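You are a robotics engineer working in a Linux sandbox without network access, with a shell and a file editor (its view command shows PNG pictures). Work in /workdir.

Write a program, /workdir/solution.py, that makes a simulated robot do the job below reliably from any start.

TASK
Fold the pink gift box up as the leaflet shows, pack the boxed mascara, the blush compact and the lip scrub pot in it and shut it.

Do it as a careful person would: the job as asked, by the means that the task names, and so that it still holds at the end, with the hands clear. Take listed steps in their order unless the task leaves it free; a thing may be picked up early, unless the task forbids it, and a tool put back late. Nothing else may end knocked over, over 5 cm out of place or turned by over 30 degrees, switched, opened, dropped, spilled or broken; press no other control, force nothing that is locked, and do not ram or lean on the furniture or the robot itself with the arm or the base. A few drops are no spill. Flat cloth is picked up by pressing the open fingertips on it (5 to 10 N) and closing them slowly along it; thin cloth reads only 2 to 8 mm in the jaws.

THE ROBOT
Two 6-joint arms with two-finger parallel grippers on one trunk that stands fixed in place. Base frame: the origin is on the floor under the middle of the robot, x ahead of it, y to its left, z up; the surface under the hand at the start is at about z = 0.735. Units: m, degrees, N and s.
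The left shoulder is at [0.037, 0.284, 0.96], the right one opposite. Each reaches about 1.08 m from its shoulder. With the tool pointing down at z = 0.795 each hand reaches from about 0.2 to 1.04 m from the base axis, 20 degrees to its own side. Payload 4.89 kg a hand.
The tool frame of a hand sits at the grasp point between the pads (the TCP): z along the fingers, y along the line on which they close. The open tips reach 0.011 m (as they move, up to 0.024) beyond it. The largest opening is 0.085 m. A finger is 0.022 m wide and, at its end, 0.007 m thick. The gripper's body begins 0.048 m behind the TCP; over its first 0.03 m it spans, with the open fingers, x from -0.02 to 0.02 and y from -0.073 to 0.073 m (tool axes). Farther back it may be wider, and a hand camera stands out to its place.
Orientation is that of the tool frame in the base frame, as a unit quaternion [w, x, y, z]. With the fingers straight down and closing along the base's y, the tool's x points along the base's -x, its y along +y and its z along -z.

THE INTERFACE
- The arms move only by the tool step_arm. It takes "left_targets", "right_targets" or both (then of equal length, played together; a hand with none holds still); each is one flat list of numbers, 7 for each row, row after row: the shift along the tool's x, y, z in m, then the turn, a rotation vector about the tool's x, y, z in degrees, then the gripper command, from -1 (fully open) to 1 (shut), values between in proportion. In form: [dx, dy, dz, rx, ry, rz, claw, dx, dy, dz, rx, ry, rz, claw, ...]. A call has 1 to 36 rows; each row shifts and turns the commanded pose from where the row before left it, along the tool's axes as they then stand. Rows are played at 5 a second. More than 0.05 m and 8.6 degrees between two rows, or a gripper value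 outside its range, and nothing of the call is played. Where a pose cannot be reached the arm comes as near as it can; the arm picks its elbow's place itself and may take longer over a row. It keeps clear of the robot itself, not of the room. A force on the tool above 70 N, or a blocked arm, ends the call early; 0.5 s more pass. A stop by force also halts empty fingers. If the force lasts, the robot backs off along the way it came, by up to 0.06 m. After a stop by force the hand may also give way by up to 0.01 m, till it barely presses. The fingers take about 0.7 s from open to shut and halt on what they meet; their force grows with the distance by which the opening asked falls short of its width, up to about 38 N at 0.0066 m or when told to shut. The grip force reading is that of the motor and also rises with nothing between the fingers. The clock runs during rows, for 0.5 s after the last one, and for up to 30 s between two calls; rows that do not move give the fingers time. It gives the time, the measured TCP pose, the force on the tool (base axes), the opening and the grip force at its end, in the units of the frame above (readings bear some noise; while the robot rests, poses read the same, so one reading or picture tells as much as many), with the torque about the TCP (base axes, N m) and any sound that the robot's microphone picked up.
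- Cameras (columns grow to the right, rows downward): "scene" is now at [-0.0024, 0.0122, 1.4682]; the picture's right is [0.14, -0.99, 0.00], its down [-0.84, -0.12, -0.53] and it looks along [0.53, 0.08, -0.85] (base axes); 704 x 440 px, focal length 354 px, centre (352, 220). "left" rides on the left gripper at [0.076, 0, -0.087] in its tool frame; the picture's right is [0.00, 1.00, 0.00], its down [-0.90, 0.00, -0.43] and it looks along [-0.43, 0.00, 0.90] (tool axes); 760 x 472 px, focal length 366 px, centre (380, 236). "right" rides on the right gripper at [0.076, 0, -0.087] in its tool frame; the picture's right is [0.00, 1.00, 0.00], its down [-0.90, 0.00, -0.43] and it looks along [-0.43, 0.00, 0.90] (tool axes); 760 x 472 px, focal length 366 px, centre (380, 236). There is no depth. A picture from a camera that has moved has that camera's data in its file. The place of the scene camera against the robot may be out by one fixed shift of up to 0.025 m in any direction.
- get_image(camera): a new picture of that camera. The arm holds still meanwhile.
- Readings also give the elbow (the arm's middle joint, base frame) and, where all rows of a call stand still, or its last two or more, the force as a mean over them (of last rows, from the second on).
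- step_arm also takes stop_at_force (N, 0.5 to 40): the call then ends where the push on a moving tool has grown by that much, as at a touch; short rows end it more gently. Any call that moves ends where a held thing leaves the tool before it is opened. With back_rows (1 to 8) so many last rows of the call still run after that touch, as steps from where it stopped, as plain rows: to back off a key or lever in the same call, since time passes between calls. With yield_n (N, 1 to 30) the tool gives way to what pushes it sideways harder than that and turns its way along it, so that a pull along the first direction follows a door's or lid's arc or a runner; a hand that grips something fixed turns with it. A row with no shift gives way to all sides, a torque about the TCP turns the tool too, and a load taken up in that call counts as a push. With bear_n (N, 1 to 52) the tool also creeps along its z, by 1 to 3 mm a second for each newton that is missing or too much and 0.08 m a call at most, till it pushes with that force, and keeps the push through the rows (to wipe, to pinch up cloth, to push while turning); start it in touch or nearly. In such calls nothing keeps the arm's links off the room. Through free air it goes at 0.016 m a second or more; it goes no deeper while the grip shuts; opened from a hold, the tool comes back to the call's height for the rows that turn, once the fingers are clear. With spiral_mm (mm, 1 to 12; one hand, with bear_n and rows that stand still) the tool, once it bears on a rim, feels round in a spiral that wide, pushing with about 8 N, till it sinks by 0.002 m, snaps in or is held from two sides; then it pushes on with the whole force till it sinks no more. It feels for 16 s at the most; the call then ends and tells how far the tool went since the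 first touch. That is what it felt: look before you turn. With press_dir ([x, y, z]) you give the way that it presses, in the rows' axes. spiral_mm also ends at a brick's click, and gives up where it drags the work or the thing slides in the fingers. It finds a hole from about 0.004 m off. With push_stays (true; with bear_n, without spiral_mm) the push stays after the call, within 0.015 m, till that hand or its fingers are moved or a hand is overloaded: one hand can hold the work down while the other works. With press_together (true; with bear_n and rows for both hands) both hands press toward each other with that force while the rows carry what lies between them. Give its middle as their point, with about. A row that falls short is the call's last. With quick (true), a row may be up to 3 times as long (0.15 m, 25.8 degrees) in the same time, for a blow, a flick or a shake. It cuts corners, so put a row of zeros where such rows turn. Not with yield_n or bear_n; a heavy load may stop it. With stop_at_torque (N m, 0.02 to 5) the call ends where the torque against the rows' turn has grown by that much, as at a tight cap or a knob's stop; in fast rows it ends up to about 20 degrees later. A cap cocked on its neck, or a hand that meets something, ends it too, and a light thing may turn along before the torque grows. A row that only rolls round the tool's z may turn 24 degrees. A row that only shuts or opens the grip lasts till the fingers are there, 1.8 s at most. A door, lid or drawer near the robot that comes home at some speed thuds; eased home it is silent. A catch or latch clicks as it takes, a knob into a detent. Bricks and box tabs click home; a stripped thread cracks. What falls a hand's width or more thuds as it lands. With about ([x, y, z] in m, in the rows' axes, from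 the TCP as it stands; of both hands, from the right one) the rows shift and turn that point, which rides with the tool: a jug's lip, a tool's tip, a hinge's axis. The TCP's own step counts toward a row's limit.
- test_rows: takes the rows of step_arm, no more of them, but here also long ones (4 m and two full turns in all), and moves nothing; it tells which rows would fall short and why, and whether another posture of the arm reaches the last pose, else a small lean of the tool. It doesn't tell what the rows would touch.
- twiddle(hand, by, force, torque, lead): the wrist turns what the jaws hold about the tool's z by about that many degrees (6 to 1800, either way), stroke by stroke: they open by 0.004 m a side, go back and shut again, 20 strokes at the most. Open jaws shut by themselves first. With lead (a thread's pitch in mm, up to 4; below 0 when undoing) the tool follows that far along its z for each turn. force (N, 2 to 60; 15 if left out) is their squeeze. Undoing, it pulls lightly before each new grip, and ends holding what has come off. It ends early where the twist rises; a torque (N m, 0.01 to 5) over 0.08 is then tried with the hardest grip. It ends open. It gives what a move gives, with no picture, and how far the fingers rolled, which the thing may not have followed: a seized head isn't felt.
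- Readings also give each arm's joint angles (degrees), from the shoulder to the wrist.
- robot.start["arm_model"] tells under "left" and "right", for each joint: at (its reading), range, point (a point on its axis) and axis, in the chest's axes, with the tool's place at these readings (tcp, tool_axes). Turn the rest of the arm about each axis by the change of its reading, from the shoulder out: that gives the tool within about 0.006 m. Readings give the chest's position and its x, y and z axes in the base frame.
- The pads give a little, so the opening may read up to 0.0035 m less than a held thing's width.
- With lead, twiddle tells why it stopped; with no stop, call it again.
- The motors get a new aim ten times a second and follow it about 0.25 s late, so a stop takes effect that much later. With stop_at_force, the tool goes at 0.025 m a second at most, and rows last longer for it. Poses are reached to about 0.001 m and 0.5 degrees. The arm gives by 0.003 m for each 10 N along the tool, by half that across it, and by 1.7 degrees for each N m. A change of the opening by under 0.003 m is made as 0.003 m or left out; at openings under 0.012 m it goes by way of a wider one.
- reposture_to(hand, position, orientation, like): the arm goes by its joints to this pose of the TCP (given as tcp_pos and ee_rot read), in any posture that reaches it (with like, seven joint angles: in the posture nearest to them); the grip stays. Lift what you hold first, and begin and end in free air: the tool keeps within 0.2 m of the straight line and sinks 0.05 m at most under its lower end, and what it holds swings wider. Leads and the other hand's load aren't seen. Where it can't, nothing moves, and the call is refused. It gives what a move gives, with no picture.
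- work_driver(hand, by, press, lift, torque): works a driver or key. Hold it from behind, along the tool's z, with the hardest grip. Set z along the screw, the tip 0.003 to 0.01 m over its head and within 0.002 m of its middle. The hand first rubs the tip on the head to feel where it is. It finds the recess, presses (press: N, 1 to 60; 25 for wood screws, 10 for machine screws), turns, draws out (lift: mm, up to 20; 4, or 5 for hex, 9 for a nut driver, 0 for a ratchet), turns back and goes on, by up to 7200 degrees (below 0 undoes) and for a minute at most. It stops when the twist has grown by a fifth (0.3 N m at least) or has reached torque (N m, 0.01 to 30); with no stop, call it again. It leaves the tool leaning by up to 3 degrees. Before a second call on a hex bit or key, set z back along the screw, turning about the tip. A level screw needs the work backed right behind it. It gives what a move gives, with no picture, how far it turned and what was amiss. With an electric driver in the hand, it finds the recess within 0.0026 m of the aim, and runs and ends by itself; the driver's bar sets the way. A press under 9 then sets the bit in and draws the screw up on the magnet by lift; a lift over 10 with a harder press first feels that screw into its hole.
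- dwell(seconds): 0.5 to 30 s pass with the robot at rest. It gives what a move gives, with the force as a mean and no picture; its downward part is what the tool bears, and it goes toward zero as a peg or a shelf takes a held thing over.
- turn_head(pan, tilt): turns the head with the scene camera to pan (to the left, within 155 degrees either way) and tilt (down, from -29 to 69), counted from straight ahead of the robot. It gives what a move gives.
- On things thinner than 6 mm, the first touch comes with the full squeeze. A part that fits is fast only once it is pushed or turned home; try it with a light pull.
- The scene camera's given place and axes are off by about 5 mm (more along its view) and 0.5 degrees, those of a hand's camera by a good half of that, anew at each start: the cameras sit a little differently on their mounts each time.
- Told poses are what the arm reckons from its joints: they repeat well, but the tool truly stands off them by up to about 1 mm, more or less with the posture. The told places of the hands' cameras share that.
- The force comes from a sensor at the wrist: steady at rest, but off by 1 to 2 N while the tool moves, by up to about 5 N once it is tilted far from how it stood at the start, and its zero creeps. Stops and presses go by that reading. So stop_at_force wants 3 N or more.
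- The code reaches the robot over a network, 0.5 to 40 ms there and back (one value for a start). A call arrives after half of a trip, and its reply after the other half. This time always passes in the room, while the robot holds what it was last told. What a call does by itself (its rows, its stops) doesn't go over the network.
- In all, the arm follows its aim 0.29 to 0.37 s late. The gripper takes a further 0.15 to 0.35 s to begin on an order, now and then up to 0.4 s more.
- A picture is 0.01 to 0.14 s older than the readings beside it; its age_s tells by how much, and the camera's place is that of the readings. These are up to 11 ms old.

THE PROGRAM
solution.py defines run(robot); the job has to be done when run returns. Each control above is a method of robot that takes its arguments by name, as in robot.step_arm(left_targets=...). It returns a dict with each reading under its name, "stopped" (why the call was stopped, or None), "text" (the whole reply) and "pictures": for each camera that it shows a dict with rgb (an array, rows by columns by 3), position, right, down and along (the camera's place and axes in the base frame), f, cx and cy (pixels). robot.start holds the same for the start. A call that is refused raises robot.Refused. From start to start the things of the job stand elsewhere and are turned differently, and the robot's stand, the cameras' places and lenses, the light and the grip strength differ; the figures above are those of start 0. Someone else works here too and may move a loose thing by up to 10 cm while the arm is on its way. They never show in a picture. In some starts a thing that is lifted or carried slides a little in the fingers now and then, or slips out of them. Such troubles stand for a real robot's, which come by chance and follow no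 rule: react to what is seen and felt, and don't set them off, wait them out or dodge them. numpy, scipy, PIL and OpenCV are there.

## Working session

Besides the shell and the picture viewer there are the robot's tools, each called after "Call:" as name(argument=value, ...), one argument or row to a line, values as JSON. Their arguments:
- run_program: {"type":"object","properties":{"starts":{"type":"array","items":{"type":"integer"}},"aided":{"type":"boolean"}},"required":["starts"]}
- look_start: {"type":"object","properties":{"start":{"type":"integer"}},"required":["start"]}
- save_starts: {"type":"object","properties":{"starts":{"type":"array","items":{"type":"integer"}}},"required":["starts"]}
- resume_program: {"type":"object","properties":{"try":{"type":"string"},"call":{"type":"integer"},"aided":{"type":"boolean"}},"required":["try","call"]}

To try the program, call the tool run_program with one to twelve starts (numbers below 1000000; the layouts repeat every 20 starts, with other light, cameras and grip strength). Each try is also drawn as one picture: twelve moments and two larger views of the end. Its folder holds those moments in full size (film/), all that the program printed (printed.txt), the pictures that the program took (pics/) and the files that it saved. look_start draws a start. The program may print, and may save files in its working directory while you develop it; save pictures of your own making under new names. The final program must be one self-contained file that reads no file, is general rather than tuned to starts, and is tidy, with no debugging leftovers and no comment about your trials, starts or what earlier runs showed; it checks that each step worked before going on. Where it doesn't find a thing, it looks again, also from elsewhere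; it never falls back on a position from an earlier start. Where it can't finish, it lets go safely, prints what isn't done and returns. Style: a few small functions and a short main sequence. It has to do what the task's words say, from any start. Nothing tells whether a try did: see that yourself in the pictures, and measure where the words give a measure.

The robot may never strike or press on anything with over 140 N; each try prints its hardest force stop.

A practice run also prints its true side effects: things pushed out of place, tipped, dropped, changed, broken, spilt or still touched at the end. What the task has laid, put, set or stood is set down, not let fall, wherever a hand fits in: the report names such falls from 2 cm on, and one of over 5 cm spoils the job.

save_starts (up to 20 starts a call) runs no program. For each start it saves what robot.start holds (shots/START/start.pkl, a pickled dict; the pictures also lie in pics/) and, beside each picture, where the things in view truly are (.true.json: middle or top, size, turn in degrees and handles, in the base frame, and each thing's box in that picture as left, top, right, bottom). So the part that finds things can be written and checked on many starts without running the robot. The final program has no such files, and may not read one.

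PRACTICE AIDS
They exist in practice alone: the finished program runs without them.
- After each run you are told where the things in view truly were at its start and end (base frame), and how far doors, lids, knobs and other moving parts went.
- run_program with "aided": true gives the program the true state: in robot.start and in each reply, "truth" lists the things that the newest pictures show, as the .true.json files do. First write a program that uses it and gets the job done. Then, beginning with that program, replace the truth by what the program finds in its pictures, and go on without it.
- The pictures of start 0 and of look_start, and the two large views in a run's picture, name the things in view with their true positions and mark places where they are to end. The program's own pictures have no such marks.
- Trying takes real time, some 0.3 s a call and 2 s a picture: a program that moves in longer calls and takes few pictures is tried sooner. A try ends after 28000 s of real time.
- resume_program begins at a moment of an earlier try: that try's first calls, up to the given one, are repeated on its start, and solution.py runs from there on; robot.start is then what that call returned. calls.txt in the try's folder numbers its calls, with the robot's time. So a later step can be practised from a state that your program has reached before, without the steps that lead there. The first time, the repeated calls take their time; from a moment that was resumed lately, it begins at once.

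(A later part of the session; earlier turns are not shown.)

View /workdir/v/068_start122.png

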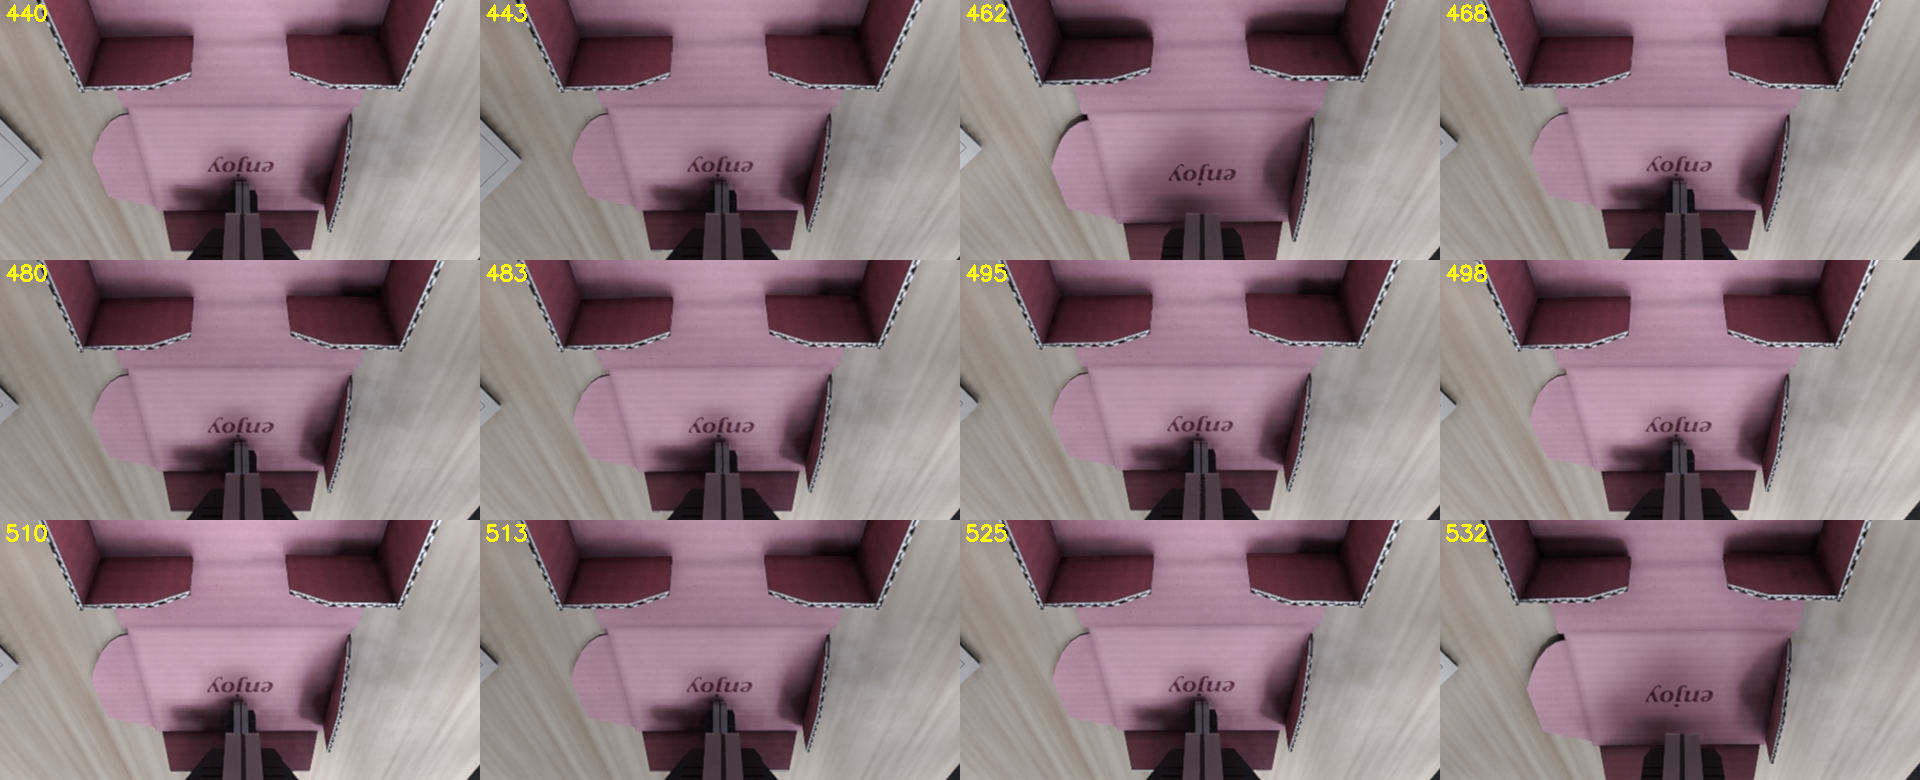

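```bash
cd /workdir; ls; wc -l src/*.py
```

```text
__pycache__
build.py
dev.py
e1.py
e2.py
e3.py
e4.py
e5.py
e6.py
e7.py
ed.py
exp.py
expbase.py
felt.py
final_068.py
fw.py
grip.pkl
gripview.py
layouts.py
lg.py
lib.py
mos.py
off.py
ops.py
pics
reachmap.py
rect.py
reg.py
runs
shots
show.py
solution.py
src
src_bak6
src_bak7
start0
t.py
t2.py
t5.py
t6.py
t7.py
t8.pkl
t8.py
v
vis.py
x_once.py
x_slide.py
  166 src/a_geometry.py
  268 src/b_seeing.py
  163 src/c_hand.py
  229 src/d_job.py
  465 src/e_steps.py
   89 src/z_dev.py
 1380 total
```

```bash
cd /workdir; cat src/e_steps.py
```

```text
# ---------------------------------------------------------------- folding

ON_BASE, ON_BASE_ASIDE = Stop(vec(0, 0.02, CARD), FROM_BACK), Stop(vec(0, 0.048, CARD), attitude(180, (90, 35)))
ON_LID, ON_LID_ASIDE = Stop(vec(0, 0.2, CARD), FROM_BACK), Stop(vec(0, 0.2, CARD), attitude(180, (90, 25), (0, 8)))
ON_LID_FROM_FRONT = Stop(vec(0, 0.165, CARD), FROM_FRONT)
ON_WALL = Stop(vec(0, -0.066, 0.053), attitude(-90, (-90, 12)))

SEE_BASE, SEE_LID = Stop(vec(0, -0.09, 0.14), FROM_FRONT), Stop(vec(0, 0.07, 0.14), FROM_FRONT)
SEE_FRONT, SEE_FLAP = Stop(vec(0.01, -0.11, 0.16), UPRIGHT), Stop(vec(0.02, 0.3, 0.16), attitude(180, (90, 20)))
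SEE_BOX = Stop(vec(0.02, 0.04, 0.22), UPRIGHT)


def pry(hand, box, hinge, out, length, axes):
    """Push on the edge of a flat panel and lift it by friction; tell how much further out it was felt than seen."""
    edge = hinge + out * (length + 0.0115)
    hand.move(box, Stop(edge + 0.1 * Z, axes), Stop(edge + 0.008 * Z))
    if not hand.move(box, Stop(edge - 0.003 * Z), step=0.0007, stop_at_force=3):
        raise Trouble("the table was not felt beside the card")
    hand.shift(box, -0.004 * out - 0.0003 * Z, step=0.001)

    def on_edge():
        return np.linalg.norm(hand.where(box) - hinge - 0.0065 * out) > length - 0.008
    for _ in range(3):
        hand.press(box, -out, 13, np.zeros((3, 3)))
        if hand.force(box) @ out > 8.5 or not on_edge():
            break
    error = (hand.where(box) - hinge) @ out - length - 0.003
    for angle in range(0, 48, 12):
        if on_edge():
            arc = [length * swing(out, Z, angle + 3 * k) for k in range(5)]
            hand.press(box, -swing(out, Z, angle + 4), 13, np.diff(arc, axis=0))
    hand.back_off(box, 0.025 * out, 0.006)
    hand.rise()
    return np.clip(error, -0.003, 0.003)


Fold = namedtuple("Fold", "approach lift deep push back")


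def over_fold_path(part, axes, aside, radius, end, force=0):
    """The fingertip's way from under a raised edge to a deep fold, the push that it gives there and its way out."""
    scale, floor = part.length / 0.0495, girth(axes, Z) + 0.001

    def at(out, up, share=1):
        return Stop(part.hinge + part.out * out + Z * (floor + up) + aside * share, axes)

    def on(angle):
        c, s = cos_sin(angle)
        return at(radius * c + 0.0015 * s + 0.0065, radius * s - 0.0015 * c + 0.0005)
    approach = [at(part.length + 0.02, 0.09, 0), at(part.length + 0.02, 0.03, 0), at(part.length + 0.016, 0, 0)]
    lift = [at(0.0125 + out * scale, up * scale, share) for out, up, share in
            ((0.045, 0.001, 0), (0.038, 0.016, 0), (0.025, 0.027, 0.5), (0.008, 0.03, 1), (0, 0.03, 1))]
    back = [on(angle) for angle in (end - 25, 105, 85, 70)] + [at(0.03, 0.04)]
    return Fold(approach, lift + [on(110), on(125)], [on(angle) for angle in np.linspace(125, end, 4)], force * swing(part.out, Z, 235), back)


def over_fold(hand, box, path):
    """Fold a panel far beyond upright and hold it there, so that it springs back to stand."""
    hand.move(box, *path.approach, step=0.02)
    hand.move(box, *path.lift, step=0.005)
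    hand.move(box, *path.deep, step=0.002)
    force = np.linalg.norm(path.push)
    if force:
        hand.press(box, path.push / force, force)
    hand.wait(8)
    hand.move(box, *path.back, step=0.006)
    hand.rise()


def lift_edge(job, holder, grip, see, name, axes, path=()):
    """Pry a flat panel up far enough for a fingertip to get under its edge."""
    box, worker, part = job.box, job.other(holder), PANELS[name]
    hinge, length = (vec(0, -0.119, 0), 0.052) if name == "inner wall" else (part.hinge, part.length)
    beside = Stop(hinge + part.out * (length + 0.015), axes)
    path = [see, above(beside), beside, *path]

    def attempt():
        job.secure(holder, grip, path)
        job.edge_error = pry(worker, box, hinge, part.out, length, axes)
        box.expect({"wall top": 12, name: 14} if name == "inner wall" else {name: 25})
        job.look(worker, see, name)
        return box.angles[name] + box.angles[part.parent] > 15
    job.repeat(f"lifting the {name}", attempt)


def stand_up(job, holder, grip, see, name, path, expected, least):
    """Over-fold a lifted panel until it stands at no less than the least angle."""
    box, worker = job.box, job.other(holder)

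    def attempt():
        if box.angles[name] < 12:
            lift_edge(job, holder, grip, see, name, path.approach[0].axes)
        job.secure(holder, grip, [see, *path.approach, *path.deep])
        over_fold(worker, box, path)
        box.expect(expected)
        job.look(worker, see, name)
        return box.angles[name] > least
    job.repeat(f"folding the {name}", attempt)


def fold_sides(job):
    for side in ("left", "right"):
        name = f"{side} side"
        path = over_fold_path(PANELS[name], FROM_FRONT, -0.03 * Y, 0.03, 165, 22)
        expected = {name: 89, f"{side} front ear": -22, f"{side} back ear": -22}
        stand_up(job, job.left, ON_BASE, SEE_BASE, name, path, expected, 83)


def ear_stop(sx, sy, angle, gap=0.0, up=0.0):
    """The fingertip low behind an ear that stands at an angle."""
    c, s = cos_sin(angle)
    along, normal = vec(-sx * s, sy * c, 0), vec(sx * c, sy * s, 0)
    heading, lean = (180, 25) if sy < 0 else (270 - sx * (90 - max(angle, 0)), 9 * max(s, 0))
    axes = attitude(heading, (90 * sy, lean), (0, sx * min(0, 14 * c)))
    height = 0.007 + up + girth(axes, Z) + np.interp(angle, [0, 45, 90, 150], [0, 0.003, 0.002, 0])
    return Stop(vec(sx * 0.084, sy * 0.0633, height) + 0.044 * along + normal * (0.0015 + girth(axes, normal) + gap), axes)


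def fold_ear(job, sx, sy):
    box, hand, name = job.box, job.right, f"{'left' if sx < 0 else 'right'} {'front' if sy < 0 else 'back'} ear"
    grip, force, see = (ON_BASE, 35, SEE_BASE) if sy < 0 else (ON_LID_ASIDE, 25, Stop(vec(0, 0, 0.14), FROM_FRONT))
    approach = [ear_stop(sx, sy, -42, 0.008, 0.08), ear_stop(sx, sy, -42, 0.008)]
    sweep = [ear_stop(sx, sy, angle) for angle in np.linspace(-28, 154, 17)]
    back = [ear_stop(sx, sy, angle) for angle in (134, 114, 94, 74)] + [ear_stop(sx, sy, 74, 0.004, 0.07)]

    def attempt():
        job.secure(job.left, grip, [see, *approach, *sweep[::2]], force)
        hand.move(box, *approach, step=0.025)
        hand.move(box, *sweep, step=0.008)
        hand.wait(7)
        hand.move(box, *back, step=0.015)
        box.expect({name: 88})
        job.look(hand, see, name)
        return box.angles[name] > 75
    job.repeat(f"folding the {name}", attempt)


def fold_ears(job):
    for sx, sy in ((1, -1), (-1, -1), (-1, 1), (1, 1)):
        fold_ear(job, sx, sy)


def square_side(job, sx):
    """Push a side upright, as the front wall only rolls over ears that stand square."""
    axes = attitude(180, (-90, 20))
    outside_wall = Stop(vec(sx * 0.112, -0.02, 0.036), axes)
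    job.secure(job.left, ON_BASE_ASIDE, [SEE_FRONT, outside_wall])
    job.right.move(job.box, above(outside_wall), outside_wall, step=0.025)
    job.right.move(job.box, Stop(vec(sx * 0.0955, -0.02, 0.036)), step=0.003)
    job.right.move(job.box, outside_wall, step=0.004)
    job.right.rise()


def wall_stops(*keys):
    return [Stop(vec(0, y, z), attitude(180, (-90, lean)), opening) for y, z, lean, opening in keys]


# The ways that raise the front wall (from flat, or after it sprang back), roll it over the ears and squeeze it.
RAISE = wall_stops((-0.19, 0.035, 20, 0), (-0.188, 0.0035, 20, 0), (-0.174, 0.0035, 20, 0), (-0.1645, 0.019, 20, 0),
                   (-0.151, 0.038, 20, 0), (-0.13, 0.062, 25, 0), (-0.101, 0.079, 30, 0.01), (-0.0723, 0.0735, 35, 0.03))
STRADDLE = wall_stops((-0.1, 0.053, 35, 0.07), (-0.04, 0.058, 35, 0.07))
ROLL = wall_stops((-0.053, 0.0576, 35, 0.04), (-0.0493, 0.041, 28, 0.044), (-0.049, 0.0326, 20, 0.042), (-0.051, 0.0245, 12, 0.037))
SQUEEZE = wall_stops((-0.0535, 0.017, 8, 0.031), (-0.056, 0.011, 3, 0.025), (-0.059, 0.0135, 3, 0.004), (-0.061, 0.015, 5, 0),
                     (-0.0625, 0.016, 5, 0), (-0.0625, 0.016, 5, 0), (-0.062, 0.014, 0, 0), (-0.062, 0.014, 0, 0.0075))


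def follow_wall(hand, frame, stops):
    """Follow a way along the front wall unless it jams, then drag the inner wall down until its tabs click."""
    hand.move(frame, above(stops[0]), stops[0], step=0.02)
    for stop in stops[1:]:
        for _ in range(3):
            with suppress(Slipped):
                hand.move(frame, stop, step=0.004, turn=2)
                break
        if np.linalg.norm(hand.force(frame)) > 28:
            raise Trouble("the front wall jams")
    for force in (15, 25, 35, 45):
        if "click" not in hand.heard and hand.where(frame)[2] > 0.007:
            with suppress(Slipped):
                hand.press(frame, -Z, force, stay=False)


def see_wall(job):
    """See whether the rolled front wall stands or has sprung back."""
    box = job.box
    box.expect({"front wall": 89, "wall top": 78, "inner wall": 101})
    job.look(job.right, SEE_FRONT, "front wall")
    if box.angles["front wall"] < 70:
        box.expect({"wall top": 52, "inner wall": 60})


def roll_wall(job):
    """Roll the front wall over the ears and press its top; tell whether both tabs have clicked."""
    box, hand = job.box, job.right
    for sx, name in ((1, "right side"), (-1, "left side")):
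        if box.angles[name] < 87:
            square_side(job, sx)
    if box.angles["wall top"] + box.angles["inner wall"] < 15:
        lift_edge(job, job.left, ON_BASE_ASIDE, SEE_FRONT, "inner wall", UPRIGHT, RAISE)
    job.secure(job.left, ON_BASE_ASIDE, [SEE_FRONT, *RAISE, *ROLL, *SQUEEZE])
    wall, felt = box.angles["front wall"], Frame(*box.world(-job.edge_error * Y)[:2], box.pose[2])
    try:
        follow_wall(hand, felt, (RAISE + ROLL if wall < 30 else STRADDLE + ROLL if wall < 70 else []) + SQUEEZE)
    finally:
        hand.let_go(0.035)
        see_wall(job)
    if box.angles["front wall"] >= 70:
        job.hold(hand, Stop(vec(0, -0.061, 0.053), UPRIGHT), 5)
        hand.press(box, -Z, 25, np.zeros((10, 3)))
        hand.rise()
        see_wall(job)
    return hand.heard.count("click") > 1


def fold_front_wall(job):
    job.right.heard = ""
    job.repeat("locking the front wall", lambda: roll_wall(job), 7)
    square = ("front wall", "wall top", "inner wall", "left side", "right side", "left front ear", "right front ear")
    job.box.expect(dict.fromkeys(square, 90.0), loose=False)


def flap_grip(wall, flap, opening=0.0, along=0.026):
    """The fingers on the flap's faces, with the back wall and flap at the given angles."""
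    tip = vec(0, 0.0666, CARD / 2) + 0.1724 * swing(Y, Z, wall) + along * swing(Y, Z, wall + flap)
    return Stop(tip, attitude(180, (-90, wall + flap - 90)), opening)


def pinch(hand, box, grip):
    hand.move(box, grip._replace(opening=0.015), grip, grip, grip, grip)
    if not hand.holds_card():
        hand.move(box, grip._replace(opening=0.03))
        raise Trouble("the flap is not between the fingers")


def fold_back_wall(job):
    """Raise the back wall by the flap, then lay the lid down again to fold its wings and flap on the table."""
    box, hand = job.box, job.left
    lift_edge(job, job.right, ON_LID_FROM_FRONT, SEE_FLAP, "flap", UPRIGHT)
    approach = [Stop(vec(0, y, z), attitude(180, (90, 55)), 0.03) for y, z in ((0.285, 0.1), (0.285, 0.021), (0.258, 0.021))]
    up = [flap_grip(*angles) for angles in ((20, 25), (33, 20), (45, 15), (58, 10), (70, 5), (84, 3), (97, 0))]
    down = [flap_grip(*angles) for angles in ((80, 5), (65, 10), (50, 15), (35, 20), (20, 30), (10, 35), (0, 40))]

    def attempt():
        job.secure(job.right, ON_WALL, [SEE_FLAP, *approach, *up], 25)
        hand.move(box, *approach, step=0.012)
        pinch(hand, box, flap_grip(1, 34))
        hand.move(box, *up, step=0.012)
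        hand.wait(2)
        raised = hand.holds_card()
        hand.move(box, *down, step=0.012)
        hand.wait(3)
        box.expect({"back wall": 5, "lid": 0, "flap": 18})
        job.right.rise()
        job.hold(job.right, ON_LID_FROM_FRONT, 35)
        hand.move(box, *[flap_grip(0, 45, 0.02)] * 3, flap_grip(0, 45, 0.02, 0.06), step=0.012)
        hand.rise()
        return raised
    job.repeat("raising the back wall", attempt)


def fold_lid_parts(job):
    path = over_fold_path(PANELS["flap"], UPRIGHT, 0 * X, 0.026, 138)
    stand_up(job, job.right, ON_LID_FROM_FRONT, SEE_FLAP, "flap", path, {"flap": 79}, 70)
    job.right.rise()
    job.right.move(job.box, SEE_LID)
    for name in ("left wing", "right wing"):
        path = over_fold_path(PANELS[name], FROM_FRONT, -0.01 * Y, 0.026, 172)
        stand_up(job, job.left, ON_LID, SEE_LID, name, path, {name: 98}, 90)


def lid_stop(wall, lid, lean, along=0.1, gap=0.0):
    """The fingertip on the lid's outer face, with the back wall and lid at the given angles."""
    axes, normal = attitude(180, (90, lean)), swing(Y, Z, wall + lid - 90)
    on_lid = vec(0, 0.0666, CARD / 2) + 0.049 * swing(Y, Z, wall) + along * swing(Y, Z, wall + lid)
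    return Stop(on_lid + normal * (CARD / 2 + girth(axes, normal) + gap), axes)


LID_UP = [lid_stop(*key) for key in ((20, 0, 50, 0.108), (35, 0, 50, 0.108), (60, 0, 40, 0.105), (90, 0, 35, 0.105), (90, 10, 35))]
LID_OVER = [lid_stop(90, 25, 35), lid_stop(90, 40, 40)]
LID_IN = [lid_stop(90, lid, 40) for lid in np.linspace(41, 81, 60)]


def stand_back_wall(job):
    """Lift the lid by its flap, get a fingertip under it and push the back wall up."""
    box, hand = job.box, job.left
    under = [Stop(vec(0, y, z), attitude(180, (90, lean))) for y, z, lean in ((0.27, 0.13, 20), (0.27, 0.05, 50), (0.25, 0.012, 50), (0.225, 0.012, 50))]
    lifts = [flap_grip(wall, flap, 0, 0.018) for wall, flap in ((10, 85), (20, 85), (30, 85), (42, 85))]

    def attempt():
        job.secure(job.right, ON_WALL, [SEE_FLAP, *lifts, *under, *LID_UP, *LID_OVER, LID_IN[-1]], 25)
        hand.move(box, flap_grip(0, 88, 0.03, 0.08), flap_grip(0, 88, 0.03, 0.018), step=0.02)
        pinch(hand, box, flap_grip(0, 88, 0, 0.018))
        hand.move(box, *lifts, step=0.008)
        hand.wait(3)
        hand.move(box, *[flap_grip(wall, 90, 0, 0.018) for wall in (30, 22, 14)], step=0.008)
        hand.move(box, *[flap_grip(14, 90, 0.02, 0.018)] * 3, flap_grip(14, 90, 0.02, 0.06), step=0.01)
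        hand.move(box, *under, step=0.015)
        hand.move(box, *LID_UP, step=0.008)
        hand.wait(5)
        hand.move(box, *[lid_stop(wall, 0, 45, 0.105) for wall in (80, 65, 50, 40)], Stop(vec(0, 0.27, 0.1)), step=0.012)
        job.park(hand)
        job.right.rise(0.2)
        box.expect({"back wall": 45, "lid": 1})
        job.look(job.right, SEE_BOX, "back wall")
        return box.angles["back wall"] > 35
    job.repeat("standing the back wall", attempt)


# ---------------------------------------------------------------- packing

def spot_items(job, view):
    """The places of the items that the view shows; none can lie on the leaflet or where another is."""
    allowed, places = outside(job.around.leaflet.local(PLAN), LEAFLET + (0.005, 0.06)) > 0, {}
    for item in ITEMS:
        place = find_item(item, view, allowed)
        if place:
            places[item.name] = place
            allowed &= outside(place.local(PLAN), item.half, item.corner) > 0.005
    return places


def locate(job, item):
    """Look for an item where it was last, then over the tray, the box and the table round them."""
    hand, tray, box = job.right, job.around.tray, job.box
    spots = [job.places[item.name].origin, tray.origin, box.origin, (tray.origin + box.origin) / 2, tray.origin - 0.15 * Y]
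    for spot, height in zip(spots, (0.2, 0.26, 0.26, 0.26, 0.26)):
        with suppress(OutOfReach):
            hand.move(ROOM, Stop(vec(np.clip(spot[0] + 0.02, 0.37, 0.45 if height > 0.22 else 0.7), spot[1], height), UPRIGHT))
        seen = spot_items(job, hand.view())
        job.places.update(seen)
        if item.name in seen:
            return seen[item.name]
    raise Trouble(f"the {item.name} was not found")


def is_packed(box, item, place):
    """Whether the item lies in the box, out of the way of the wings and flap."""
    ends = box.local(place.world(vec((1, 1, 0), (1, -1, 0), (-1, 1, 0), (-1, -1, 0)) * (*(item.half - item.corner), 0)))
    return np.all(outside(ends - 0.005 * Y, vec(0.071, 0.055)) < -item.corner)


def grasps(job, item, place):
    """Ways to take the item, best first: its frame, turned as the fingers meet it, and their lean."""
    width = item.half[1] + 0.012
    pads = vec(*[(x, y, 0) for x in (-0.011, 0, 0.011) for y in (-width, width)])

    def cost(way):
        frame, lean = way
        tips = frame.world(pads)
        gaps = [outside(job.places[other.name].local(tips), other.half, other.corner) for other in ITEMS if other is not item]
        gaps += [abs(outside(job.around.tray.local(tips), TRAY)), abs(outside(job.box.local(tips), vec(0.084, 0.063))) - 0.01]
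        return 10000 * max(0, 0.014 - np.min(gaps)) + abs(wrap(frame.pose[2] - 200)) + 10 * abs(lean)
    yaws = range(0, 360, 15) if item.corner else (place.pose[2], place.pose[2] + 180)
    return sorted([(Frame(*place.pose[:2], yaw), lean) for yaw in yaws for lean in (0, 12, -12, 22, -22)], key=cost)


def set_down(hand, height, opening):
    """Lower what the fingers still hold until it touches, then let go."""
    with suppress(Trouble):
        if hand.read("grasp_force") > 3:
            hand.shift(ROOM, (TABLE + height - hand.tip[2]) * Z, step=0.001, stop_at_force=3)
    hand.let_go(opening)
    hand.rise(0.15)


def carry(job, item, place):
    """Take the item with a light grip and set it down on the floor of the box."""
    hand, goal = job.right, Frame(*job.box.world((*item.goal, 0))[:2], job.box.pose[2] + item.heading)
    width = 2 * item.half[1]
    for frame, lean in grasps(job, item, place):
        axes = attitude(0, (0, lean))
        grip = Stop(Z * (0.011 + girth(axes, Z) / 2), axes, width + 0.014)
        if all(in_reach(end, {hand: [above(grip), grip, above(grip)]}) for end in (frame, goal)):
            break
    else:
        raise Trouble(f"the {item.name} is out of reach")
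    hand.move(frame, above(grip), above(grip, 0.04))
    if hand.move(frame, grip, step=0.004, stop_at_force=4):
        raise Trouble(f"the fingers met something over the {item.name}")
    try:
        for short in (0.003, 0.006):
            hand.grip(width - short)
            if hand.read("grasp_force") > 10:
                break
        else:
            raise Trouble(f"the {item.name} is not between the fingers")
        grip = grip._replace(opening=hand.opening)
        hand.move(frame, above(grip, 0.085), step=0.015)
        hand.move(goal, above(grip, 0.085), step=0.02)
        hand.move(goal, above(grip, 0.032), step=0.012)
        job.places[item.name] = goal
    finally:
        set_down(hand, grip.tip[2] - 0.005, width + 0.007)


def pack_item(job, item):
    job.look(job.right, SEE_BOX)
    place = locate(job, item)
    if not is_packed(job.box, item, place):
        carry(job, item, place)
        place = locate(job, item)
    return is_packed(job.box, item, place)


def pack(job):
    for item in ITEMS:
        job.repeat(f"packing the {item.name}", lambda: pack_item(job, item), 5)


# ---------------------------------------------------------------- shutting

def tuck_flap(job):
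    """Bring the lid over while the right finger holds the box and guides the flap in; it rocks so that the flap can't stick."""
    box, left, right = job.box, job.left, job.right
    job.look(right, above(ON_WALL, 0.13))
    job.hold(right, ON_WALL, 25)
    left.move(box, Stop(vec(0, 0.27, 0.22), LID_UP[1].axes))
    left.move(box, Stop(vec(0, 0.27, 0.1)), lid_stop(35, 0, 50, 0.108), step=0.02)
    rocking = [Stop(box.local(right.tip), rotation(Y, 12 * cos_sin(24 * row)[1]) @ ON_WALL.axes) for row in range(1, 31)]
    if left.move(box, *LID_UP[2:], *LID_OVER, step=0.005, stop_at_force=14) or any(
            move_together(box, {left: half, right: rocking}, stop_at_force=20) for half in (LID_IN[:30], LID_IN[30:])):
        left.move(box, *LID_OVER[::-1], *LID_UP[:0:-1], Stop(vec(0, 0.27, 0.1)), step=0.015)
        raise Trouble("the flap does not go in")


def close_lid(job):
    """Tuck the flap in, press the lid home against the right finger and see whether it stays down."""
    box, left, right = job.box, job.left, job.right
    tuck_flap(job)
    right.back_off(box, 0.009 * Z, 0.003)
    backstop = attitude(-90, (-90, 25))
    right.move(box, Stop(vec(0, -0.088, 0.06), backstop), Stop(vec(0, -0.088, 0.035)), Stop(vec(0, -0.079, 0.035)), step=0.01)
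    left.press(box, -Z, 8, np.zeros((14, 3)))
    left.press(box, -Z, 8, [-0.001 * Y] * 12)
    left.wait(8)
    left.back_off(box, 0.012 * Z, 0.001)
    right.shift(box, vec(0, -0.03, 0.03))
    left.shift(box, vec(0, 0.04, 0.06), step=0.01)
    job.park(left)
    box.expect({"back wall": 88, "lid": 90, "flap": 88, "left wing": 95, "right wing": 95})
    right.rise(0.2)
    job.look(right, SEE_BOX, "back wall", "lid")
    return box.angles["back wall"] + box.angles["lid"] > 170


def shut(job):
    job.repeat("shutting the lid", lambda: close_lid(job), 2)


STEPS = (("finding the box", survey), ("turning the blank", turn_blank), ("the sides", fold_sides), ("the ears", fold_ears),
         ("the front wall", fold_front_wall), ("the back wall", fold_back_wall), ("the wings and flap", fold_lid_parts),
         ("standing the lid up", stand_back_wall), ("packing", pack), ("shutting the lid", shut))


def run(robot):
    job = Job(robot)
    for number, (_, step) in enumerate(STEPS):
        try:
            step(job)
        except (Trouble, robot.Refused) as trouble:
            print(f"Stopped: {trouble}. Not done: {', '.join(name for name, _ in STEPS[number:])}.")
            job.back_away()
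            return
```

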